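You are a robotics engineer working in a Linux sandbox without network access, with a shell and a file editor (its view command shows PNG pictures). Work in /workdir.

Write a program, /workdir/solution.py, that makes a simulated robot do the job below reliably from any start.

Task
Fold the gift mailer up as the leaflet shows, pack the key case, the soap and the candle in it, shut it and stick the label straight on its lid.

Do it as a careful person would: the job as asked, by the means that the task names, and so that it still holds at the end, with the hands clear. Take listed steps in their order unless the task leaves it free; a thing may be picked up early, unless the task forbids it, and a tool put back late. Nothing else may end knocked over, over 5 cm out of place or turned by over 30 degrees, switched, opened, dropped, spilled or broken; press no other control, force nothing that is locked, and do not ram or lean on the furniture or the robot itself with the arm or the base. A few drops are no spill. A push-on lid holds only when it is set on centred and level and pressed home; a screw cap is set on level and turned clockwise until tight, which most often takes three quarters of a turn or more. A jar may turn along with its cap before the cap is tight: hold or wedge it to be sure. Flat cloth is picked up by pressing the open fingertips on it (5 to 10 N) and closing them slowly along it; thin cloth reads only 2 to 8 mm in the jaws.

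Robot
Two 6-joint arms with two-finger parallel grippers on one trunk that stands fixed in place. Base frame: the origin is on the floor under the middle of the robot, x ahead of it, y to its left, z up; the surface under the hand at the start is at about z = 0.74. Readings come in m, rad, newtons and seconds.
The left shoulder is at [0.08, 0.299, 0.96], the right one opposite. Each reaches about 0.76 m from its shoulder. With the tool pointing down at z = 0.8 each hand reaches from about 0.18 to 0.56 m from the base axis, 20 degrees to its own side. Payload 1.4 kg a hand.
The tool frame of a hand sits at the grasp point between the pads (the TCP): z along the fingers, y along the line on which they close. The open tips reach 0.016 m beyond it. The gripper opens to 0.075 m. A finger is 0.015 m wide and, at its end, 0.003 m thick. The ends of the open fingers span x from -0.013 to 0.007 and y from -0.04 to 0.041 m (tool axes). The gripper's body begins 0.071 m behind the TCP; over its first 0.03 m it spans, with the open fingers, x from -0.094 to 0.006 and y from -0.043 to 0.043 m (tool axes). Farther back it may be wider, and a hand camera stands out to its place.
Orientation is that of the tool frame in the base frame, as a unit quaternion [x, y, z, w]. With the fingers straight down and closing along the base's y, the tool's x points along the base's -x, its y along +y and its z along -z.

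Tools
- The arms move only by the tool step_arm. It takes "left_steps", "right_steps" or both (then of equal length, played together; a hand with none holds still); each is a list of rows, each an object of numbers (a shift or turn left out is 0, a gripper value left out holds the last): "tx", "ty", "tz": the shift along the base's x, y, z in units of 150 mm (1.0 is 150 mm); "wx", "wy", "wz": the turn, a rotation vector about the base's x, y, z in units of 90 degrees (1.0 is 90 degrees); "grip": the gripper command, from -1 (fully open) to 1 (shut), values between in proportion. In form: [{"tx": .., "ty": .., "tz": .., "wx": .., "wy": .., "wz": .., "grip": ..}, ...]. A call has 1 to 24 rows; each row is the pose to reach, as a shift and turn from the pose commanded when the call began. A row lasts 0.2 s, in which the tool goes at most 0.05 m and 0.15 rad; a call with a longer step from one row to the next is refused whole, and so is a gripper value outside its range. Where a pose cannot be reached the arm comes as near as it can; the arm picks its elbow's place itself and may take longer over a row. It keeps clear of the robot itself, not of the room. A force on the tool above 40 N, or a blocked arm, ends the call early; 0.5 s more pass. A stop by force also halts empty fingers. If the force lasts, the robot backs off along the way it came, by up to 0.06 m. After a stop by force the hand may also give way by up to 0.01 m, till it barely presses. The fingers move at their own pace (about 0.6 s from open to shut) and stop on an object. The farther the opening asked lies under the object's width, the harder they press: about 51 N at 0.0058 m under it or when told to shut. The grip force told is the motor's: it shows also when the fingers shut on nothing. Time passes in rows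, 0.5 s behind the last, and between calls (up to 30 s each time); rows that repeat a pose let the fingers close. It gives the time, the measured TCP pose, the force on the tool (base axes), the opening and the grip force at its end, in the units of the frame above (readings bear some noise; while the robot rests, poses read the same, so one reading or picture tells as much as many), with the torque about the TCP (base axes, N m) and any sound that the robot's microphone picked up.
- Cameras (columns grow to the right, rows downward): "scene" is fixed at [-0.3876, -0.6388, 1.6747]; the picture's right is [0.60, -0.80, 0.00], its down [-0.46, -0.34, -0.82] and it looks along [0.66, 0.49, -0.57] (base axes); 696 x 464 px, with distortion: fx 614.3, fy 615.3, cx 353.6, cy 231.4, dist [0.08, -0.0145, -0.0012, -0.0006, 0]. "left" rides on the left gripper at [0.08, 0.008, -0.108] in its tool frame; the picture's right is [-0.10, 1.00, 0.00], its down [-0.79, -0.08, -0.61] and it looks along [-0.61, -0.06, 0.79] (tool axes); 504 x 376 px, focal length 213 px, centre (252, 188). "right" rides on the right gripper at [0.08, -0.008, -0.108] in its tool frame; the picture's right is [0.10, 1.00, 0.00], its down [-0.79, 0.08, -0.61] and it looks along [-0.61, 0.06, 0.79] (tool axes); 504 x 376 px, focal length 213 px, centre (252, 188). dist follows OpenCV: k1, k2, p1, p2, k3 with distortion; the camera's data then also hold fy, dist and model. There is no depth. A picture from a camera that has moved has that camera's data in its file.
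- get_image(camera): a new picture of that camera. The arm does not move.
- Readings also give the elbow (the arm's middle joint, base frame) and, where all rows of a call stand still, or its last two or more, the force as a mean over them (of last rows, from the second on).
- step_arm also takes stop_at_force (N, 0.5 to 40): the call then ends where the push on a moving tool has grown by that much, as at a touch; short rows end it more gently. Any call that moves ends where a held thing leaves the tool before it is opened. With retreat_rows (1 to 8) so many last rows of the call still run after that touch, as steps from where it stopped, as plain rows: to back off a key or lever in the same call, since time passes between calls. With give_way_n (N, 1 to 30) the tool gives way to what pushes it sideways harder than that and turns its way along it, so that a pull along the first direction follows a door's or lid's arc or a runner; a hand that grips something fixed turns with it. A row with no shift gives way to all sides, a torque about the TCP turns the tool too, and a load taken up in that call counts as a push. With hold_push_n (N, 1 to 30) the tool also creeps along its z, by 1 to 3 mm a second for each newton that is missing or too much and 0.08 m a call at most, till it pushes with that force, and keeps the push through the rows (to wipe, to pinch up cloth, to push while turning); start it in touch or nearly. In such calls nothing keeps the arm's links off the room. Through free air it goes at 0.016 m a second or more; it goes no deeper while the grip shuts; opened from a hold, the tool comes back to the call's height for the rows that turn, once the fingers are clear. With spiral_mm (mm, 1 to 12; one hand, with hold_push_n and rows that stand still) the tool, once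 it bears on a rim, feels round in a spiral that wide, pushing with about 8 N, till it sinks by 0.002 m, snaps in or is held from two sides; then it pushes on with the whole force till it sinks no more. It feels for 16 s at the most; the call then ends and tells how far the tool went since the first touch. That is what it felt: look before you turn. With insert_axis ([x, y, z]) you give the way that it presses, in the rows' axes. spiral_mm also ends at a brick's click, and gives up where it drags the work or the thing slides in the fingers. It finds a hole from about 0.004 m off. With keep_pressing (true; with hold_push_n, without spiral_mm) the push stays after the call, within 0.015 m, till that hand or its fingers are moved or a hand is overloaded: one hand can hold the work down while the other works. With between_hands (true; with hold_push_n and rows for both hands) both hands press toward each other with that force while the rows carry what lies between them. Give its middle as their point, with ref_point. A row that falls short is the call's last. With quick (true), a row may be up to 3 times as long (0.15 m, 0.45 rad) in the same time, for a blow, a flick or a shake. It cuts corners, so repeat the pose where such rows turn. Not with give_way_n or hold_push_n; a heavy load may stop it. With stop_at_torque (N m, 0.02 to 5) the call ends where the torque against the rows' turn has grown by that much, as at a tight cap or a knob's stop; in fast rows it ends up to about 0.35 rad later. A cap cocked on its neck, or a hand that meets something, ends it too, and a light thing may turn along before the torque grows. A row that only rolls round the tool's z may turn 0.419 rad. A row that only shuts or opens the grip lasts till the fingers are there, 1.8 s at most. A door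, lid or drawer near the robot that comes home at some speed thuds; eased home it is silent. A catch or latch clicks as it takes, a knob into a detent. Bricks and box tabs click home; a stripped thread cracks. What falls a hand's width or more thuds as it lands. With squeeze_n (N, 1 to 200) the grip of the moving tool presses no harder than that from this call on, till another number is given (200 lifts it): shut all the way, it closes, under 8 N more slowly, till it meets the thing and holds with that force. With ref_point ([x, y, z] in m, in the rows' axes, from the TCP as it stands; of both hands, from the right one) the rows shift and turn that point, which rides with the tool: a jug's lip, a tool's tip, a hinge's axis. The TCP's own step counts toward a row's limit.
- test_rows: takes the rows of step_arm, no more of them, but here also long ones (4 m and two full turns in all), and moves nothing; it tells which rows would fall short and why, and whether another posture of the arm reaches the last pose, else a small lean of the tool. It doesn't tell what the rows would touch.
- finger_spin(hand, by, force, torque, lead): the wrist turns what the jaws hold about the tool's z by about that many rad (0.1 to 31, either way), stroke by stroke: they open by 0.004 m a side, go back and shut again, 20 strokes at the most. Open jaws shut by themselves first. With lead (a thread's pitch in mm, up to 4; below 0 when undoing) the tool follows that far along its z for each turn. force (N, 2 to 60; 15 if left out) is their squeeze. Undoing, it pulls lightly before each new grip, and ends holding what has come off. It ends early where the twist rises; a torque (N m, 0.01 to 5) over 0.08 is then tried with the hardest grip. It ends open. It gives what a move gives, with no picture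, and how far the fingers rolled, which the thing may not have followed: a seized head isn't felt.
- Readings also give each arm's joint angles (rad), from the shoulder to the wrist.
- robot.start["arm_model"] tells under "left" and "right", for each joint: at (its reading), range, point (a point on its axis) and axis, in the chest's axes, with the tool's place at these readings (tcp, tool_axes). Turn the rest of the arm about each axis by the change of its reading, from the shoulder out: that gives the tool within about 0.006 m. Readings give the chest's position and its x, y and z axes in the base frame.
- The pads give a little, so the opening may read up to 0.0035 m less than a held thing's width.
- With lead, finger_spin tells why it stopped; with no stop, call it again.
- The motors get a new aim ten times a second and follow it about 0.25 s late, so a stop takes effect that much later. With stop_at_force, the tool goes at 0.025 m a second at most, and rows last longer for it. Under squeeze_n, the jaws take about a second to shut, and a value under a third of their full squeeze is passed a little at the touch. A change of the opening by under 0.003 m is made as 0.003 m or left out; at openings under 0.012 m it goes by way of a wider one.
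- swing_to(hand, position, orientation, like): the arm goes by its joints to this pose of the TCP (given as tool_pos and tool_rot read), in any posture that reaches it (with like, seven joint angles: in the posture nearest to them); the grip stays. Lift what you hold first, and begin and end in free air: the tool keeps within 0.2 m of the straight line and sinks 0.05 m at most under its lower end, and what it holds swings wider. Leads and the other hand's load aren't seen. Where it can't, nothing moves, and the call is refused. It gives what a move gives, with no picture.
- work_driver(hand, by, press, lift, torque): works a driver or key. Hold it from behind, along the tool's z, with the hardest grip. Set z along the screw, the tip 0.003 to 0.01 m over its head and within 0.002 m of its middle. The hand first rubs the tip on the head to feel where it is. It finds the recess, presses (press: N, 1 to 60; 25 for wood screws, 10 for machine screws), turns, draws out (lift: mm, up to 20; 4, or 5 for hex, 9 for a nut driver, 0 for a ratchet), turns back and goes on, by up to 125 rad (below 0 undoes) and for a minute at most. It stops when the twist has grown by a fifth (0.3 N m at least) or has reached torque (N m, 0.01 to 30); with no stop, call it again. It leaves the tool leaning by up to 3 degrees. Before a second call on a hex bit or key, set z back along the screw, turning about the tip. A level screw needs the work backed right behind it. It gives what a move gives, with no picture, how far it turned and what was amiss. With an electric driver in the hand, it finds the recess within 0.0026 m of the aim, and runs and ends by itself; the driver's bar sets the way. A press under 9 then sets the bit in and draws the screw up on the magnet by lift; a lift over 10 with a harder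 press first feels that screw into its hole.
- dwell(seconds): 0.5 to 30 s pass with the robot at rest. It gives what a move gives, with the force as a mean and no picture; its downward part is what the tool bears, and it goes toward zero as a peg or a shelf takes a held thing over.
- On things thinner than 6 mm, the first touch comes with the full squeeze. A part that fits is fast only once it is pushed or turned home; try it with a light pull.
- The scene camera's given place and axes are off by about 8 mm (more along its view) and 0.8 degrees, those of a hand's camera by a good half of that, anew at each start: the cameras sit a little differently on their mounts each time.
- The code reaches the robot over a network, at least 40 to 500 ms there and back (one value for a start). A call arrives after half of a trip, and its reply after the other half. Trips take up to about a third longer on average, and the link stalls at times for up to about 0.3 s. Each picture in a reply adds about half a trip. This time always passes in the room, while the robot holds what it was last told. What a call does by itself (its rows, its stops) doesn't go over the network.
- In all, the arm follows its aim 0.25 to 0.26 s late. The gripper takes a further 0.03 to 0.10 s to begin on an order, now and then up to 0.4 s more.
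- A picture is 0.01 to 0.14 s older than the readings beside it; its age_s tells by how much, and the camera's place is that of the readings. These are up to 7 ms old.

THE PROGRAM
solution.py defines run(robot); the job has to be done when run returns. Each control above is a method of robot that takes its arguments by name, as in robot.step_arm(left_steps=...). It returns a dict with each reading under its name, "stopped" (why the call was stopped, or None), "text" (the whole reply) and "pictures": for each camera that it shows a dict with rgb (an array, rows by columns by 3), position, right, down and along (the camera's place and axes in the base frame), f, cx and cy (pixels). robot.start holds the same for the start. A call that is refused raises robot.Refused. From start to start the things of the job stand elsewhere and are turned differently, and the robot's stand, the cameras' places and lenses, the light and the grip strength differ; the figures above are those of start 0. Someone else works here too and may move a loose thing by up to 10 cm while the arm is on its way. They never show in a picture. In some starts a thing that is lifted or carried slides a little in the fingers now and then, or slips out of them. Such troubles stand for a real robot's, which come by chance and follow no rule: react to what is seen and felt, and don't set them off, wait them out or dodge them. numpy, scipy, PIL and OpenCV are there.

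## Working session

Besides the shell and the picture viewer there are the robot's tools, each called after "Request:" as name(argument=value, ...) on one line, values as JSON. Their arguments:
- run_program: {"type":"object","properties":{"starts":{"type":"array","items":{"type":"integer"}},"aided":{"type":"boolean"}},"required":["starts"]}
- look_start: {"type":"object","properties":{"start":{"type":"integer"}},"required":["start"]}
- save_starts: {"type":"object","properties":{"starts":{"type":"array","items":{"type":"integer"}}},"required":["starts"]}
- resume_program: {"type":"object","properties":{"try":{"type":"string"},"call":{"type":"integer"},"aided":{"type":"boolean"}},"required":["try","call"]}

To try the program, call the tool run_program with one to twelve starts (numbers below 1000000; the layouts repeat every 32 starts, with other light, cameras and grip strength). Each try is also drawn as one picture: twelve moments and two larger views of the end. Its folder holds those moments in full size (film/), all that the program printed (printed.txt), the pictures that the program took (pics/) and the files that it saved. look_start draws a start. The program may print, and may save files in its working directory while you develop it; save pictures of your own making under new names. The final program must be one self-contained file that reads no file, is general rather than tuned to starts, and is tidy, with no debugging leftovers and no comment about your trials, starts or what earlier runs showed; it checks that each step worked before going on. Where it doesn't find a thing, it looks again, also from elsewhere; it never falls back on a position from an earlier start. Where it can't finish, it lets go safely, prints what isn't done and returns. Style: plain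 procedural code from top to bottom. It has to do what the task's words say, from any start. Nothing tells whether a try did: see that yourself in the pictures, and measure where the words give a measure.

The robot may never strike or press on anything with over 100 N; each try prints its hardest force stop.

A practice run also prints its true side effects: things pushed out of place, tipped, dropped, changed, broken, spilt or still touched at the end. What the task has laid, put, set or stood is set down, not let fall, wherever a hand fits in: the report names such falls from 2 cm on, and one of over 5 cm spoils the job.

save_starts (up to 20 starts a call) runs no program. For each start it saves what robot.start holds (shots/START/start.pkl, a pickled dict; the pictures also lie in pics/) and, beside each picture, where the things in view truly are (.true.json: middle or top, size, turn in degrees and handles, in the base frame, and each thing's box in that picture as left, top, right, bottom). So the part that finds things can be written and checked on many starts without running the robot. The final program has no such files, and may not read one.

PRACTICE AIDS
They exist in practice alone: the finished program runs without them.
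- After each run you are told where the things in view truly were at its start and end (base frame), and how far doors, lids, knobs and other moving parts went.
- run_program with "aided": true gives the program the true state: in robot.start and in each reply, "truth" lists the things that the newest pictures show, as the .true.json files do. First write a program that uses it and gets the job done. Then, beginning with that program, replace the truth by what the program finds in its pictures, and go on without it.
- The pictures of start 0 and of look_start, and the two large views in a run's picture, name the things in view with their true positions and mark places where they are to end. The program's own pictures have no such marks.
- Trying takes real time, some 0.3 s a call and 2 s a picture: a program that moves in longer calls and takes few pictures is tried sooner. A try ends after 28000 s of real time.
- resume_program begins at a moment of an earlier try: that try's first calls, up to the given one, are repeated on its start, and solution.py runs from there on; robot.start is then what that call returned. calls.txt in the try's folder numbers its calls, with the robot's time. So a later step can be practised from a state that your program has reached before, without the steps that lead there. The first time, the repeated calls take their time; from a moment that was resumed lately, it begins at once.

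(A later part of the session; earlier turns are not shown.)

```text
truly, parts that move: gift mailer right inner wall turns from 90 (shut) to 0 (open) degrees: -0 at the start, -0 to 0.2 on the way, 0.2 at the end; gift mailer right wall top turns from 90 (shut) to 0 (open) degrees: -0 at the start, -0.1 to -0 on the way, -0.1 at the end; gift mailer right outer wall turns from 90 (shut) to 0 (open) degrees: -0 at the start, -0 to 0.5 on the way, 0.5 at the end; gift mailer right back ear turns from 90 (shut) to 0 (open) degrees: 0 at the start, 0 to 0 on the way, 0 at the end; gift mailer left lid wing turns from 90 (shut) to 0 (open) degrees: 0 at the start, 0 to 0.9 on the way, 0.1 at the end; gift mailer right lid wing turns from 90 (shut) to 0 (open) degrees: 0 at the start, 0 to 0 on the way, 0 at the end; gift mailer right front ear turns from 90 (shut) to 0 (open) degrees: -0 at the start, -0 to -0 on the way, 0 at the end; gift mailer tuck flap turns from 90 (shut) to 0 (open) degrees: -0 at the start, -0 to 0.1 on the way, 0.1 at the end
7 leaflet 0.680 survey [-0 0 -0|0 0 0] 
label None 0.30 -0.32
can 0 can 52 soa 45 at 0.483 0.041 118 is 0.484 0.041 118
L 1j (-105+175j) (165-49j) 30 -2 at 0.382 0.069 148 is 0.385 0.065 147
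R -1j (-105-80j) (-132+85j) -15 1 at 0.388 0.099 132 is 0.386 0.099 132
L 1j 0j (165-49j) 20 -1 at 0.386 0.100 152 is 0.382 0.089 147
R (1+0j) (-130+0j) (-137+180j) -10 2 at 0.395 0.107 137 is 0.391 0.103 139
L 1j 0j (165-49j) 15 -1 at 0.391 0.104 154 is 0.388 0.096 151
R (1+0j) (-65+0j) (-137+180j) -10 2 at 0.394 0.106 141 is 0.392 0.104 144
L 1j 0j (165-49j) 10 -1 at 0.391 0.103 154 is 0.389 0.098 152
R (1+0j) (-65+0j) (-137+180j) -10 1 at 0.395 0.107 142 is 0.392 0.105 145
L 1j 0j (165-49j) 10 -1 at 0.392 0.105 155 is 0.389 0.100 153
L (1+0j) 160j (-132-85j) 25 FAILED Trouble('the left hand cannot reach [0.6 0.1 0.9]') [('run', 1793), ('fold_box', 1221), ('take_blank', 1013), ('turn_blank', 922)]

start 29: the program ran to its end; ended at 1267 s after 603 calls; force stops 0; side effects: none; picture: runs/060_start29/film.png
truly, at the start (base frame, m): gift mailer middle [0.498, -0.004, 0.741], turned 41.0 degrees; key case middle [0.37, 0.426, 0.748], turned 22.0 degrees; gift mailer inside top [0.496, -0.001, 0.743], turned 41.0 degrees; soap middle [0.502, 0.461, 0.748], turned -49.0 degrees; candle middle [0.621, 0.299, 0.749], turned -127.0 degrees; label middle [0.469, -0.273, 0.815], turned -57.0 degrees; gift mailer tuck flap middle [0.333, 0.185, 0.741], turned to -0.0 degrees (shut 90.0, open 0.0); gift mailer lid middle [0.386, 0.124, 0.741], turned to -0.0 degrees (shut 90.0, open 0.0); gift mailer right lid wing middle [0.464, 0.191, 0.741], turned to 0.0 degrees (shut 90.0, open 0.0); gift mailer left lid wing middle [0.31, 0.057, 0.741], turned to 0.0 degrees (shut 90.0, open 0.0); label feeder middle [0.501, -0.252, 0.777], turned -57.0 degrees; gift mailer back wall middle [0.442, 0.061, 0.741], turned to -0.0 degrees (shut 90.0, open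 0.0); gift mailer right back ear middle [0.524, 0.13, 0.741], turned to 0.0 degrees (shut 90.0, open 0.0); gift mailer left back ear middle [0.362, -0.011, 0.741], turned to 0.0 degrees (shut 90.0, open 0.0); gift mailer left inner wall middle [0.349, -0.134, 0.741], turned to -0.0 degrees (shut 90.0, open 0.0); gift mailer left wall top middle [0.377, -0.11, 0.741], turned to -0.0 degrees (shut 90.0, open 0.0)
truly, at the end (base frame, m): label middle [0.449, 0.109, 0.81], turned -67.0 degrees; gift mailer lid middle [0.438, 0.127, 0.808], turned to 91.5 degrees (shut 90.0, open 0.0); gift mailer right wall top middle [0.471, 0.049, 0.81], turned to 92.1 degrees (shut 90.0, open 0.0); gift mailer back wall middle [0.484, 0.147, 0.776], turned to 91.1 degrees (shut 90.0, open 0.0); gift mailer right lid wing middle [0.467, 0.063, 0.784], turned to 103.1 degrees (shut 90.0, open 0.0); gift mailer right inner wall middle [0.469, 0.052, 0.777], turned to 87.3 degrees (shut 90.0, open 0.0); gift mailer right outer wall middle [0.472, 0.046, 0.776], turned to 89.6 degrees (shut 90.0, open 0.0); gift mailer left wall top middle [0.404, 0.206, 0.811], turned to 88.6 degrees (shut 90.0, open 0.0); gift mailer right front ear middle [0.444, 0.038, 0.775], turned to 89.5 degrees (shut 90.0, open 0.0); gift mailer tuck flap middle [0.393, 0.108, 0.775], turned to 88.1 degrees (shut 90.0, open 0.0); gift mailer front wall middle [0.39, 0.107, 0.776], turned to 89.3 degrees (shut 90.0, open 0.0); gift mailer left inner wall middle [0.406, 0.202, 0.777], turned to 90.8 degrees (shut 90.0, open 0.0); gift mailer left outer wall middle [0.403, 0.209, 0.776], turned to 89.6 degrees (shut 90.0, open 0.0); label feeder middle [0.501, -0.252, 0.777], turned -57.0 degrees; leaflet middle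 [0.845, 0.03, 0.873], turned -93.0 degrees
truly, parts that move: gift mailer tuck flap turns from 90 (shut) to 0 (open) degrees: -0 at the start, -0 to 114.6 on the way, 88.1 at the end; gift mailer lid turns from 90 (shut) to 0 (open) degrees: -0 at the start, -19.5 to 91.5 on the way, 91.5 at the end; gift mailer right lid wing turns from 90 (shut) to 0 (open) degrees: 0 at the start, 0 to 172 on the way, 103.1 at the end; gift mailer left lid wing turns from 90 (shut) to 0 (open) degrees: 0 at the start, -2.4 to 172 on the way, 102.7 at the end; gift mailer back wall turns from 90 (shut) to 0 (open) degrees: -0 at the start, -0 to 96.9 on the way, 91.1 at the end; gift mailer right back ear turns from 90 (shut) to 0 (open) degrees: 0 at the start, -38 to 172 on the way, 89.5 at the end; gift mailer left back ear turns from 90 (shut) to 0 (open) degrees: 0 at the start, -70.6 to 172 on the way, 89.4 at the end; gift mailer left inner wall turns from 90 (shut) to 0 (open) degrees: -0 at the start, -2.4 to 108.1 on the way, 90.8 at the end
50 0.025 9
L -1j (-65+0j) (-132+85j) -15 0 at 0.450 0.008 -6 is 0.456 0.014 -2
L -1j 0j (-137+180j) -20 4 at 0.456 0.014 -22 is 0.458 0.015 -5
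L -1j -85j (-132+85j) -20 3 at 0.487 0.007 -25 is 0.488 0.009 -20
R -1j 80j (-165-49j) -15 4 at 0.469 0.019 -35 is 0.482 0.018 -28
L -1j 0j (-165-49j) -15 -0 at 0.482 0.018 -43 is 0.490 0.027 -39
L 1j (105-80j) (-165+49j) 20 1 at 0.448 0.008 -19 is 0.448 0.008 -18
R (1+0j) 160j (132-85j) -40 1 at 0.363 0.075 -58 is 0.366 0.073 -56
R (1+0j) 0j (205+47j) -35 -1 at 0.367 0.073 -90 is 0.354 0.070 -81
flap 2.1 lifted [-8 1 -7|-0 -0 1] 
wall 2.4 NOFIT 263 handed [-6 -2 -5|0 -0 0] 
book [-7 2 -3|-0 -0 0] 
wing 2.1 <-2 97? 24> creased [-6 2 -3|-0 -0 1] li=-4 lbe=-38
laid [-4 -7 3|-0 1 1] ba=80 li=-4 rbe=-18/-39 fr=86
MARK laid 294
<172> <172> ears [-6 -5 2|-0 1 1] ba=93 li=-1/-4 rbe=-18/-39 fr=86 lfe=98/91
<91 44 11> <90 94 60> STOP 323 stopped in row 7 (left hand):  <90 69 107> <90 70 106> <84 85> HEARD click <90 87 93> <84 88> rolled [-5 -5 0|1 -0 0] ba=89/93 li=-2 rbe=-18/-38 fr=86 lfe=90
MARK rolled 347
slid [-5 -7 0|1 -0 1] li=88/93 ba=89/92 li=-2 lbe=90 lo=90 lt=91/87 fr=86 lfe=90
<172> <172> ears [-5 -6 1|1 0 1] li=88/93 ba=89 li=-2 lbe=90 lo=90 lt=91/87 fr=86 lfe=90 rfe=98/90
<91 48 11> <90 97 57> <90 69 108> <90 70 110> <86 89?> <90 71 109> <86 89?> <90 71 109> <86 89?> HEARD click rolled [-4 -4 3|3 0 1] li=89/93 ba=89 li=-2 lbe=89 lo=90 lt=91/87 fr=89/86 lfe=89 rfe=89
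MARK rolled2 415
slid [-8 2 2|3 0 0] li=89/93 ba=89 lo=90 lt=91/87 fr=89/86 lfe=89 ri=85/93 rfe=89
soa 45 packed 0.14 {tip 18 0 -125 z11 tilt 0 box 2 2 -0} key 47 packed 0.72 {tip 15 2 -107 z28 tilt 0 box -3 1 0} can 52 packed 0.44 {tip 15 -2 -90 z46 tilt 0 box -0 2 47} MARK packed 490
slid [-5 -5 2|2 -0 0] li=89/93 ba=89 li=-4 lo=90 lt=90/87 fr=89 ri=86/93 rt=94/87 rfe=90
<172 -2 89?> 5.4 pinched [-5 -4 1|1 -0 1] rw=172 ba=90 lt=89 ro=90 fr=89/86 ri=87/93 rt=93/87
<172 -1 90?> 5.7 MARK wings 518
<90 2 115> <44 115 103 104> <56 115 103 103> <63 112 103 103> <59 108> <92 88> NOFIT 554 shut [?] tu=88 li=91 rw=103 ba=91 li=92/83 lw=103 lo=90 lt=89 ro=90 fr=89 ri=87/93 rt=92/87
MARK shut 555
NOFIT 563 NOFIT 563 turned 0.444 0.122 -67 [?] tu=88 li=91 rw=103 ba=91 li=92/82 lw=103 lo=90 lt=89 ro=90 fr=89 ri=87/93 rt=92/87
(55, -1, 0) [-1.  2.] pinch (array([-7.,  5., 12.]), 1, 0, [0.815, 0.839]) [ -1. -24.   9.] [2. 0. 2.]
hover 0.86 [1. 3. 0.] NOFIT 602 NOFIT 602 seen 7 2 end (array([-6., -6., -2.]), 0, 2, [0.808, 0.812]) [ 162. -164.  127.] [-0.  0.  1.]

start 25: the program ran to its end; ended at 762 s after 378 calls; force stops 0; side effects: gift box front is still touched; picture: runs/060_start25/film.png
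truly, at the start (base frame, m): gift mailer middle [0.392, 0.065, 0.741], turned -148.0 degrees; key case middle [0.42, 0.372, 0.748], turned -119.0 degrees; gift mailer inside top [0.394, 0.061, 0.743], turned -148.0 degrees; soap middle [0.493, 0.497, 0.748], turned 45.0 degrees; candle middle [0.508, 0.273, 0.749], turned 72.0 degrees; label middle [0.269, -0.258, 0.815], turned -89.0 degrees; label feeder middle [0.307, -0.257, 0.777], turned -89.0 degrees; gift mailer left front ear middle [0.437, 0.194, 0.741], turned to -0.0 degrees (shut 90.0, open 0.0); gift mailer front wall middle [0.346, 0.137, 0.741], turned to 0.0 degrees (shut 90.0, open 0.0); gift mailer right lid wing middle [0.396, -0.134, 0.741], turned to 0.0 degrees (shut 90.0, open 0.0); gift mailer left outer wall middle [0.496, 0.13, 0.741], turned to -0.0 degrees (shut 90.0, open 0.0); gift mailer left wall top middle [0.528, 0.151, 0.741], turned to -0.0 degrees (shut 90.0, open 0.0); gift mailer left inner wall middle [0.559, 0.17, 0.741], turned to -0.0 degrees (shut 90.0, open 0.0); gift mailer right back ear middle [0.346, -0.064, 0.741], turned to 0.0 degrees (shut 90.0, open 0.0); gift mailer tuck flap middle [0.526, -0.148, 0.741], turned to -0.0 degrees (shut 90.0, open 0.0); cream table lamp middle [0.46, -0.7, 0.777], turned -90.0 degrees
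truly, at the end (base frame, m): gift mailer middle [0.331, 0.052, 0.742], turned -84.0 degrees; key case middle [0.331, 0.056, 0.769], turned 96.0 degrees; gift mailer inside top [0.334, 0.053, 0.743], turned -84.0 degrees; soap middle [0.331, 0.052, 0.752], turned -85.0 degrees; candle middle [0.332, 0.053, 0.786], turned -1.0 degrees; label middle [0.269, -0.258, 0.815], turned -89.0 degrees; gift mailer left wall top middle [0.322, 0.137, 0.81], turned to 92.6 degrees (shut 90.0, open 0.0); gift mailer left inner wall middle [0.322, 0.133, 0.777], turned to 86.8 degrees (shut 90.0, open 0.0); gift mailer front wall middle [0.279, 0.047, 0.776], turned to 88.9 degrees (shut 90.0, open 0.0); gift mailer left outer wall middle [0.322, 0.14, 0.776], turned to 89.6 degrees (shut 90.0, open 0.0); gift mailer left lid wing middle [0.363, 0.158, 0.859], turned to 1.1 degrees (shut 90.0, open 0.0); gift mailer back wall middle [0.381, 0.057, 0.776], turned to 90.8 degrees (shut 90.0, open 0.0); gift mailer lid middle [0.373, 0.057, 0.86], turned to 7.9 degrees (shut 90.0, open 0.0); gift mailer right front ear middle [0.31, -0.035, 0.775], turned to 89.5 degrees (shut 90.0, open 0.0); gift mailer right inner wall middle [0.339, -0.029, 0.777], turned to 88.9 degrees (shut 90.0, open 0.0); gift mailer right wall top middle [0.339, -0.032, 0.811], turned to 90.5 degrees (shut 90.0, open 0.0)
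truly, parts that move: gift mailer left front ear turns from 90 (shut) to 0 (open) degrees: -0 at the start, -0 to 172 on the way, 89.5 at the end; gift mailer front wall turns from 90 (shut) to 0 (open) degrees: 0 at the start, -9.3 to 90.9 on the way, 88.9 at the end; gift mailer right lid wing turns from 90 (shut) to 0 (open) degrees: 0 at the start, 0 to 17.4 on the way, 11.4 at the end; gift mailer left outer wall turns from 90 (shut) to 0 (open) degrees: -0 at the start, -1.5 to 91.4 on the way, 89.6 at the end; gift mailer left wall top turns from 90 (shut) to 0 (open) degrees: -0 at the start, -2.1 to 94.1 on the way, 92.6 at the end; gift mailer left inner wall turns from 90 (shut) to 0 (open) degrees: -0 at the start, -2.3 to 110.8 on the way, 86.8 at the end; gift mailer right back ear turns from 90 (shut) to 0 (open) degrees: 0 at the start, -35.6 to 172 on the way, 89.5 at the end; gift mailer tuck flap turns from 90 (shut) to 0 (open) degrees: -0 at the start, -0 to 0.8 on the way, 0.5 at the end
7 leaflet 0.684 survey [0 0 -0|0 -0 -0] 
label None 0.27 -0.26
key 47 can 52 at 0.390 0.063 -148 is 0.389 0.063 -148
R -1j (-65+0j) (72+245j) 15 3 at 0.400 0.050 -133 is 0.396 0.057 -142
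L (1+0j) 80j (-132-85j) 10 1 at 0.386 0.048 -132 is 0.387 0.051 -135
L (1+0j) (65+0j) (-165+49j) 45 1 at 0.341 0.071 -90 is 0.341 0.072 -95
flap 1.9 lifted [-1 -0 -1|0 0 -0] 
wall 2.6 NOFIT 120 handed [1 -1 -0|-0 0 -0] 
book [1 -1 -1|-0 0 -0] 
wing 2.2 <-5 96? 26> creased [0 -1 -1|0 0 -0] lbe=-36 li=-4
laid [-0 -0 2|-0 1 -1] fr=87 ba=79 rbe=-18/-35 li=-4
MARK laid 151
<172> <172> ears [-1 0 1|-0 0 -0] fr=86 lfe=98/91 ba=93 rbe=-18/-33 li=-0/-4
<91 43 11> <90 94 61> STOP 180 stopped in row 8 (left hand):  <90 70 107> HEARD click <90 80 100> <84 88> rolled [0 0 1|1 -0 -1] fr=86 lfe=90 ba=89/93 rbe=-18/-31 li=-2 li=85/93
MARK rolled 197
slid [-1 -0 0|1 -0 -0] fr=87 lfe=90 ba=89/92 lbe=90 lo=90 lt=94/87 li=-2 li=85/93
<172> <172> ears [-0 1 1|1 0 -0] fr=87 lfe=90 ba=89/92 lo=90 lt=94/87 rbe=98/94 rfe=98/90 li=-2 li=85/93
<91 47 11> <90 99 55> STOP 234 stopped in row 7 (right hand): <90 70 107> <90 69 110> <86 89?> <90 71 109> <86 89?> <90 72 108> <86 89?> HEARD click rolled [1 2 2|2 0 -1] fr=89 lfe=90 ba=89 lo=90 lt=94/87 rfe=90 li=-2 ri=88/93 li=86/93
MARK rolled2 266
slid [-1 0 1|2 0 -1] fr=89 lfe=90 ba=89 lo=90 lt=94/87 rfe=90 li=-2 ri=88/93 li=86/93
soa 45 packed 0.13 {tip 20 -4 -124 z11 tilt 0 box -1 1 1} key 47 packed 0.73 {tip 19 1 -107 z28 tilt 0 box -5 2 2} can 52 packed 0.21 {tip 20 -3 -90 z46 tilt 0 box -2 2 85} MARK packed 340
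slid [-1 1 2|2 -0 -0] fr=89 ba=89 lo=90 lt=93/87 rfe=90 rt=91/87 li=-3 ri=88/93 li=86/93
<11 8 89?> 0.0 NOFIT 359 <11 8 91> 0.0 NOFIT 368 <11 8 91> 0.0 NOFIT 377 FAILED Trouble('the right wing could not be folded') [('run', 1793), ('shut_box', 1323), ('fold_wing', 1266)]

start 14: the program ran to its end; ended at 368 s after 192 calls; force stops 0; side effects: gift box front is still touched; picture: runs/060_start14/film.png
truly, at the start (base frame, m): gift mailer middle [0.403, -0.046, 0.741], turned -108.0 degrees; key case middle [0.521, 0.32, 0.748], turned -33.0 degrees; gift mailer inside top [0.407, -0.048, 0.743], turned -108.0 degrees; soap middle [0.334, 0.28, 0.748], turned 174.0 degrees; candle middle [0.573, 0.096, 0.749], turned 165.0 degrees; label middle [0.491, -0.334, 0.815], turned -66.0 degrees; gift mailer right front ear middle [0.289, -0.122, 0.741], turned to -0.0 degrees (shut 90.0, open 0.0); gift mailer right outer wall middle [0.365, -0.163, 0.741], turned to -0.0 degrees (shut 90.0, open 0.0); gift mailer right wall top middle [0.353, -0.199, 0.741], turned to -0.0 degrees (shut 90.0, open 0.0); gift mailer front wall middle [0.321, -0.02, 0.741], turned to 0.0 degrees (shut 90.0, open 0.0); gift mailer right inner wall middle [0.341, -0.234, 0.741], turned to -0.0 degrees (shut 90.0, open 0.0); gift mailer right back ear middle [0.45, -0.175, 0.741], turned to 0.0 degrees (shut 90.0, open 0.0); gift mailer back wall middle [0.485, -0.073, 0.741], turned to -0.0 degrees (shut 90.0, open 0.0); gift mailer left front ear middle [0.356, 0.082, 0.741], turned to -0.0 degrees (shut 90.0, open 0.0); gift mailer left outer wall middle [0.441, 0.071, 0.741], turned to -0.0 degrees (shut 90.0, open 0.0); gift mailer right lid wing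 middle [0.532, -0.196, 0.741], turned to 0.0 degrees (shut 90.0, open 0.0)
truly, at the end (base frame, m): gift mailer middle [0.383, 0.026, 0.741], turned -91.0 degrees; key case middle [0.488, 0.454, 0.748], turned 19.0 degrees; gift mailer inside top [0.387, 0.026, 0.743], turned -91.0 degrees; soap middle [0.345, 0.456, 0.748], turned -152.0 degrees; candle middle [0.444, 0.566, 0.749], turned -136.0 degrees; label middle [0.491, -0.334, 0.815], turned -66.0 degrees; gift mailer right front ear middle [0.328, -0.081, 0.774], turned to 0.1 degrees (shut 90.0, open 0.0); gift mailer front wall middle [0.329, 0.027, 0.776], turned to 86.1 degrees (shut 90.0, open 0.0); gift mailer left front ear middle [0.354, 0.112, 0.776], turned to 88.1 degrees (shut 90.0, open 0.0); gift mailer right outer wall middle [0.381, -0.097, 0.742], turned to 0.4 degrees (shut 90.0, open 0.0); gift mailer left inner wall middle [0.386, 0.19, 0.786], turned to 0.3 degrees (shut 90.0, open 0.0); gift mailer left lid wing middle [0.474, 0.127, 0.854], turned to -4.0 degrees (shut 90.0, open 0.0); gift mailer left back ear middle [0.44, 0.132, 0.775], turned to 17.1 degrees (shut 90.0, open 0.0); gift mailer left outer wall middle [0.386, 0.149, 0.744], turned to 4.2 degrees (shut 90.0, open 0.0); gift mailer right wall top middle [0.38, -0.135, 0.742], turned to 0.1 degrees (shut 90.0, open 0.0); gift mailer left wall top middle [0.386, 0.184, 0.75], turned to 75.8 degrees (shut 90.0, open 0.0)
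truly, parts that move: gift mailer right front ear turns from 90 (shut) to 0 (open) degrees: -0 at the start, -0 to 0.1 on the way, 0.1 at the end; gift mailer right outer wall turns from 90 (shut) to 0 (open) degrees: -0 at the start, -1.4 to 0.9 on the way, 0.4 at the end; gift mailer right wall top turns from 90 (shut) to 0 (open) degrees: -0 at the start, -0 to 0.2 on the way, 0.1 at the end; gift mailer front wall turns from 90 (shut) to 0 (open) degrees: 0 at the start, -8.7 to 90 on the way, 86.1 at the end; gift mailer right inner wall turns from 90 (shut) to 0 (open) degrees: -0 at the start, -0 to 0.1 on the way, 0.1 at the end; gift mailer right back ear turns from 90 (shut) to 0 (open) degrees: 0 at the start, -30.2 to 0.6 on the way, -13.1 at the end; gift mailer back wall turns from 90 (shut) to 0 (open) degrees: -0 at the start, -0 to 96.6 on the way, 73.5 at the end; gift mailer left front ear turns from 90 (shut) to 0 (open) degrees: -0 at the start, -0 to 168.8 on the way, 88.1 at the end
7 leaflet 0.776 survey [0 -0 -0|-0 -0 0] 
label (0.41, -0.33, 6, 0) 0.50 -0.34
key 47 soa 45 can 52 at 0.411 -0.047 -108 is 0.410 -0.047 -108
L (1+0j) (65+0j) (-205+47j) 20 0 at 0.388 -0.044 -88 is 0.389 -0.043 -91
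flap 2.0 lifted [-7 3 -3|-0 0 0] ba=3 li=-3
wall 2.6 NOFIT 111 handed [-2 2 -1|-0 -0 0] 
book [-0 2 0|-0 0 -1] 
wing 2.0 <-5 97? 27> creased [-4 3 -0|-1 -0 -1] lbe=-30 lw=-2 li=-5
laid [-1 -3 2|-2 -0 0] rbe=-18 fr=83 ba=77 li=-4
MARK laid 139
<169> <54> ears [-2 -2 1|-0 0 0] rbe=-18 fr=87 ba=94 lfe=96 li=-3
<10 132 10> <4 76 0> <4 76 0> <4 76 0> <88 71> <4 76 0> <88 73> <4 76 0> <89 73> FAILED Trouble('no click') [('run', 1793), ('fold_box', 1227), ('roll_side', 1179)]

start 22: the program ran to its end; ended at 584 s after 346 calls; force stops 0; side effects: gift box front is still touched; picture: runs/060_start22/film.png
truly, at the start (base frame, m): gift mailer middle [0.424, -0.115, 0.741], turned -84.0 degrees; key case middle [0.311, 0.151, 0.748], turned -135.0 degrees; gift mailer inside top [0.428, -0.115, 0.743], turned -84.0 degrees; soap middle [0.307, 0.279, 0.748], turned -88.0 degrees; candle middle [0.451, 0.224, 0.749], turned -50.0 degrees; label middle [0.447, -0.43, 0.815], turned -99.0 degrees; label feeder middle [0.484, -0.436, 0.777], turned -99.0 degrees; gift mailer left front ear middle [0.329, -0.016, 0.741], turned to -0.0 degrees (shut 90.0, open 0.0); gift mailer left inner wall middle [0.405, 0.082, 0.741], turned to -0.0 degrees (shut 90.0, open 0.0); gift mailer left wall top middle [0.408, 0.045, 0.741], turned to -0.0 degrees (shut 90.0, open 0.0); gift mailer left outer wall middle [0.412, 0.007, 0.741], turned to -0.0 degrees (shut 90.0, open 0.0); gift mailer right inner wall middle [0.443, -0.312, 0.741], turned to -0.0 degrees (shut 90.0, open 0.0); gift mailer front wall middle [0.339, -0.123, 0.741], turned to 0.0 degrees (shut 90.0, open 0.0); gift mailer right wall top middle [0.439, -0.275, 0.741], turned to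 -0.0 degrees (shut 90.0, open 0.0); gift mailer left back ear middle [0.498, 0.0, 0.741], turned to 0.0 degrees (shut 90.0, open 0.0); gift mailer right front ear middle [0.35, -0.231, 0.741], turned to -0.0 degrees (shut 90.0, open 0.0)
truly, at the end (base frame, m): gift mailer middle [0.331, 0.016, 0.744], turned -89.0 degrees; key case middle [0.326, 0.02, 0.771], turned 91.0 degrees; gift mailer inside top [0.335, 0.016, 0.746], turned -89.0 degrees; soap middle [0.33, 0.01, 0.754], turned -90.0 degrees; candle middle [0.322, 0.013, 0.789], turned -132.0 degrees; label middle [0.447, -0.43, 0.815], turned -99.0 degrees; gift mailer left wall top middle [0.326, 0.101, 0.813], turned to 89.7 degrees (shut 90.0, open 0.0); gift mailer left inner wall middle [0.328, 0.097, 0.78], turned to 89.7 degrees (shut 90.0, open 0.0); gift mailer front wall middle [0.277, 0.015, 0.776], turned to 89.1 degrees (shut 90.0, open 0.0); gift mailer left outer wall middle [0.328, 0.104, 0.779], turned to 89.6 degrees (shut 90.0, open 0.0); gift mailer left lid wing middle [0.363, 0.118, 0.864], turned to 1.1 degrees (shut 90.0, open 0.0); gift mailer back wall middle [0.38, 0.016, 0.782], turned to 90.9 degrees (shut 90.0, open 0.0); gift mailer lid middle [0.365, 0.016, 0.865], turned to 9.5 degrees (shut 90.0, open 0.0); gift mailer right front ear middle [0.301, -0.07, 0.776], turned to 89.5 degrees (shut 90.0, open 0.0); gift mailer right inner wall middle [0.33, -0.066, 0.78], turned to 87.1 degrees (shut 90.0, open 0.0); gift mailer right wall top middle [0.328, -0.07, 0.813], turned to 92.3 degrees (shut 90.0, open 0.0)
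truly, parts that move: gift mailer left front ear turns from 90 (shut) to 0 (open) degrees: -0 at the start, -0 to 172 on the way, 89.5 at the end; gift mailer left inner wall turns from 90 (shut) to 0 (open) degrees: -0 at the start, -2.6 to 110.5 on the way, 89.7 at the end; gift mailer left wall top turns from 90 (shut) to 0 (open) degrees: -0 at the start, -2.3 to 91.4 on the way, 89.7 at the end; gift mailer left outer wall turns from 90 (shut) to 0 (open) degrees: -0 at the start, -1.9 to 91.9 on the way, 89.6 at the end; gift mailer right inner wall turns from 90 (shut) to 0 (open) degrees: -0 at the start, -0 to 111.3 on the way, 87.1 at the end; gift mailer front wall turns from 90 (shut) to 0 (open) degrees: 0 at the start, -7.5 to 91 on the way, 89.1 at the end; gift mailer right wall top turns from 90 (shut) to 0 (open) degrees: -0 at the start, -0 to 96.2 on the way, 92.3 at the end; gift mailer left back ear turns from 90 (shut) to 0 (open) degrees: 0 at the start, -63.7 to 172 on the way, 89.4 at the end
7 leaflet 0.720 survey [0 0 -0|0 -0 -0] 
label (0.41, -0.33, 6, 0) 0.45 -0.43
soa 45 can 52 key 47 at 0.424 -0.115 -84 is 0.424 -0.116 -84
flap 1.9 lifted [-5 3 -5|0 -0 -0] 
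wall 2.4 NOFIT 95 handed [-2 -1 -2|-0 -0 -0] 
book [-2 2 -2|-0 -0 -0] 
wing 1.9 <-2 96? 26> creased [-3 3 -3|-0 -0 0] li=-4 lbe=-32
laid [-1 -3 1|0 0 0] fr=86 ba=78 li=-4 rbe=-18/-34
MARK laid 124
<172> <172> ears [-2 -3 1|0 0 0] fr=86 ba=93 li=0/-4 lfe=97/92 rbe=-18/-32
<92 41 11> <90 89 64> STOP 152 stopped in row 8 (left hand):  <90 69 107> HEARD click <90 83 97> <82 88> rolled [-0 -2 1|2 -0 -0] fr=86 ba=89/94 li=-1/-4 lfe=90 rbe=-18/-31
MARK rolled 172
slid [-2 -3 1|1 0 0] fr=86 ba=89/93 li=-1/-4 lbe=90 lfe=90 li=88/93 lo=90 lt=91/87
<172> <172> ears [-3 -2 2|2 0 1] fr=86 rfe=97/91 ba=89/93 lbe=90 lfe=90 li=88/93 lo=90 lt=91/87
<91 51 11> <90 96 60> STOP 209 stopped in row 8 (right hand): <90 70 106> <90 69 109> <84 89?> HEARD click <90 92 89> <85 89?> rolled [-0 -1 4|4 0 1] fr=89/84 rfe=90 ri=86/93 ba=89/93 lfe=89 li=88/93 lo=90 lt=91/87
MARK rolled2 235
slid [-4 1 3|4 0 0] fr=89/84 rfe=90 ri=86/93 ba=89/93 lfe=89 li=88/93 lo=90 lt=91/87
soa 45 packed 0.00 {tip 20 -4 -124 z11 tilt 0 box 4 2 -0} key 47 packed 0.73 {tip 15 2 -106 z28 tilt 0 box -6 1 0} can 52 packed 0.26 {tip 20 -3 -88 z46 tilt 0 box -1 1 -41} MARK packed 309
slid [-1 -1 4|4 0 0] fr=89/85 rfe=90 ri=86/93 rt=93/87 ba=89 li=89/93 lo=90 lt=90/87
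<19 8 91> 0.0 NOFIT 327 <19 8 91> 0.0 NOFIT 336 <19 9 91> 0.0 NOFIT 345 NOFIT 346 FAILED Trouble('the right wing could not be folded') [('run', 1793), ('shut_box', 1323), ('fold_wing', 1266)]

start 12: the program ran to its end; ended at 804 s after 481 calls; force stops 0; side effects: gift box front is still touched; picture: runs/060_start12/film.png
truly, at the start (base frame, m): gift mailer middle [0.516, 0.061, 0.741], turned 56.0 degrees; key case middle [0.411, 0.34, 0.748], turned 39.0 degrees; gift mailer inside top [0.512, 0.063, 0.743], turned 56.0 degrees; soap middle [0.561, 0.443, 0.748], turned 36.0 degrees; candle middle [0.638, 0.348, 0.749], turned -111.0 degrees; label middle [0.511, -0.317, 0.815], turned -113.0 degrees; gift mailer left lid wing middle [0.318, 0.071, 0.741], turned to 0.0 degrees (shut 90.0, open 0.0); gift mailer left back ear middle [0.385, 0.019, 0.741], turned to 0.0 degrees (shut 90.0, open 0.0); gift mailer left inner wall middle [0.405, -0.103, 0.741], turned to -0.0 degrees (shut 90.0, open 0.0); gift mailer left wall top middle [0.425, -0.072, 0.741], turned to -0.0 degrees (shut 90.0, open 0.0); gift mailer left outer wall middle [0.447, -0.041, 0.741], turned to -0.0 degrees (shut 90.0, open 0.0); gift mailer lid middle [0.375, 0.156, 0.741], turned to -0.0 degrees (shut 90.0, open 0.0); gift mailer back wall middle [0.444, 0.109, 0.741], turned to -0.0 degrees (shut 90.0, open 0.0); gift mailer left front ear middle [0.525, -0.076, 0.741], turned to -0.0 degrees (shut 90.0, open 0.0); gift mailer tuck flap middle [0.308, 0.202, 0.741], turned to -0.0 degrees (shut 90.0, open 0.0); gift mailer front wall middle [0.587, 0.013, 0.741], turned to 0.0 degrees (shut 90.0, open 0.0)
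truly, at the end (base frame, m): gift mailer middle [0.335, 0.02, 0.742], turned -88.0 degrees; key case middle [0.331, 0.024, 0.769], turned -89.0 degrees; gift mailer inside top [0.339, 0.02, 0.744], turned -88.0 degrees; soap middle [0.334, 0.016, 0.752], turned -90.0 degrees; candle middle [0.326, 0.018, 0.786], turned 147.0 degrees; label middle [0.511, -0.317, 0.815], turned -113.0 degrees; gift mailer left wall top middle [0.327, 0.105, 0.811], turned to 87.6 degrees (shut 90.0, open 0.0); gift mailer left inner wall middle [0.33, 0.101, 0.777], turned to 91.8 degrees (shut 90.0, open 0.0); gift mailer front wall middle [0.281, 0.018, 0.772], turned to 90.7 degrees (shut 90.0, open 0.0); gift mailer left outer wall middle [0.33, 0.108, 0.776], turned to 89.6 degrees (shut 90.0, open 0.0); gift mailer back wall middle [0.383, 0.021, 0.78], turned to 90.9 degrees (shut 90.0, open 0.0); gift mailer left lid wing middle [0.367, 0.123, 0.863], turned to 1.1 degrees (shut 90.0, open 0.0); gift mailer lid middle [0.37, 0.021, 0.864], turned to 5.5 degrees (shut 90.0, open 0.0); gift mailer right front ear middle [0.306, -0.066, 0.773], turned to 89.5 degrees (shut 90.0, open 0.0); gift mailer right inner wall middle [0.334, -0.062, 0.777], turned to 88.2 degrees (shut 90.0, open 0.0); gift mailer right wall top middle [0.332, -0.065, 0.811], turned to 91.2 degrees (shut 90.0, open 0.0)
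truly, parts that move: gift mailer left lid wing turns from 90 (shut) to 0 (open) degrees: 0 at the start, -0.8 to 8.4 on the way, 1.1 at the end; gift mailer left back ear turns from 90 (shut) to 0 (open) degrees: 0 at the start, -70.1 to 172 on the way, 89.4 at the end; gift mailer left inner wall turns from 90 (shut) to 0 (open) degrees: -0 at the start, -2.6 to 110.7 on the way, 91.8 at the end; gift mailer left wall top turns from 90 (shut) to 0 (open) degrees: -0 at the start, -3 to 88.8 on the way, 87.6 at the end; gift mailer left outer wall turns from 90 (shut) to 0 (open) degrees: -0 at the start, -1.4 to 91.9 on the way, 89.6 at the end; gift mailer lid turns from 90 (shut) to 0 (open) degrees: -0 at the start, -20.6 to 27.5 on the way, 5.5 at the end; gift mailer back wall turns from 90 (shut) to 0 (open) degrees: -0 at the start, -0.5 to 97.5 on the way, 90.9 at the end; gift mailer left front ear turns from 90 (shut) to 0 (open) degrees: -0 at the start, -0.1 to 172 on the way, 89.5 at the end
7 leaflet 0.788 survey [?] 
label (0.41, -0.33, 6, 0) 0.51 -0.32
can 52 key 47 at 0.511 0.061 56 is 0.511 0.061 56
L -1j (-105-80j) (-132+85j) -20 1 at 0.557 0.056 36 is 0.559 0.057 37
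R -1j 80j (-165-49j) -70 -2 at 0.467 0.055 -33 is 0.489 0.067 -25
L 1j -85j (-165+49j) 15 1 at 0.468 0.073 -10 is 0.473 0.068 -12
L 1j (-105-80j) (-72+245j) -20 4 at 0.484 0.023 -32 is 0.481 0.051 -21
L 1j -85j (-165+49j) 10 1 at 0.467 0.054 -11 is 0.469 0.051 -11
L 1j (-200+0j) (-72+245j) -15 3 at 0.452 0.002 -26 is 0.462 0.021 -21
L -1j 0j (-165-49j) -55 -13 at 0.462 0.021 -76 is 0.488 0.037 -56
L (1+0j) (105-80j) (-165+49j) 20 2 at 0.442 0.031 -36 is 0.447 0.031 -37
R (1+0j) 160j (132-85j) -30 2 at 0.395 0.096 -67 is 0.400 0.097 -65
L 1j -85j (-137+180j) -20 2 at 0.408 0.068 -85 is 0.412 0.067 -84
flap 1.9 lifted [3 2 1|-0 -0 -0] 
wall 2.6 NOFIT 221 handed [3 2 2|0 0 0] 
book [4 1 1|-0 -0 0] 
wing 2.2 <-4 98? 28> creased [5 1 2|0 -0 0] li=-3 lbe=-37/-30
laid [-1 3 2|-0 1 0] li=-3 ba=79 rbe=-18/-30 fr=85
MARK laid 251
<172> <172> ears [-0 4 1|-0 0 0] ba=93 rbe=-18/-30 lfe=97/91 fr=84
<92 44 11> <90 88 67> STOP 279 stopped in row 8 (left hand):  <90 69 108> <90 69 108> <82 85> HEARD click <90 81 99> <82 86> rolled [2 5 2|2 -0 -0] ba=89/93 lt=89 rbe=-18/-30 lfe=90 fr=86
MARK rolled 302
slid [0 3 2|2 0 0] ba=89/93 lbe=89 li=91 lo=90 lt=89 lfe=90 fr=86
<172> <168> ears [1 4 2|2 0 0] ba=89/92 lbe=89 li=91 lo=90 lt=89 lfe=90 fr=86 rfe=97/89
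<91 50 11> <90 96 58> <90 71 102> <90 69 110> <85 89?> <90 73 107> <84 89?> <90 79 102> <84 89?> HEARD click rolled [-0 6 4|4 1 0] ba=89/92 li=91 lo=90 lt=89 lfe=89 fr=89/84 ri=87/93 rfe=90
MARK rolled2 369
slid [1 3 3|3 0 0] ba=89 li=91 lo=90 lt=89 lfe=89 fr=89/84 ri=87/93 rfe=90
soa 46 packed 0.29 {tip 24 -6 -124 z11 tilt 0 box 2 1 -1} key 48 packed 0.73 {tip 19 -4 -108 z28 tilt 0 box -6 2 1} can 52 packed 0.39 {tip 23 -7 -90 z46 tilt 0 box -0 1 57} MARK packed 444
slid [0 4 1|3 0 0] ba=89 li=92 lo=90 lt=88 fr=89/85 ri=88/93 rt=91/86 rfe=89
<10 3 89?> 0.0 NOFIT 462 <11 4 91?> 0.0 NOFIT 471 <12 5 91?> 0.0 NOFIT 480 FAILED Trouble('the right wing could not be folded') [('run', 1793), ('shut_box', 1323), ('fold_wing', 1266)]
```

```bash
cd /workdir; ls; wc -l src/*.py; cat src/p.py; ls runs | tail -12
```

```text
__pycache__
pics
runs
shots
solution.py
src
start0
tmp
tools
   223 src/a.py
   301 src/b.py
    27 src/box.py
   196 src/c.py
   172 src/calib.py
   351 src/d.py
    77 src/dev.py
   161 src/e.py
   110 src/f.py
   192 src/g.py
   177 src/h.py
    68 src/kin.py
   122 src/mot.py
   102 src/mot0.py
     4 src/p.py
    32 src/p1.py
    20 src/p2.py
    15 src/p3.py
     1 src/saved.py
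    86 src/vis0.py
  2437 total
@guarded
def run(robot):
    begin(Spy(robot)); survey(); find_label(); travel(RIGHT, parked(RIGHT)); park_gifts(*GIFTS)
    fold_box(); pack_gifts(); mark("packed"); shut_box(); stick_label()
059_start2
059_start22
059_start29
059_start6
060_start0
060_start1
060_start12
060_start14
060_start22
060_start25
060_start29
060_start7
```

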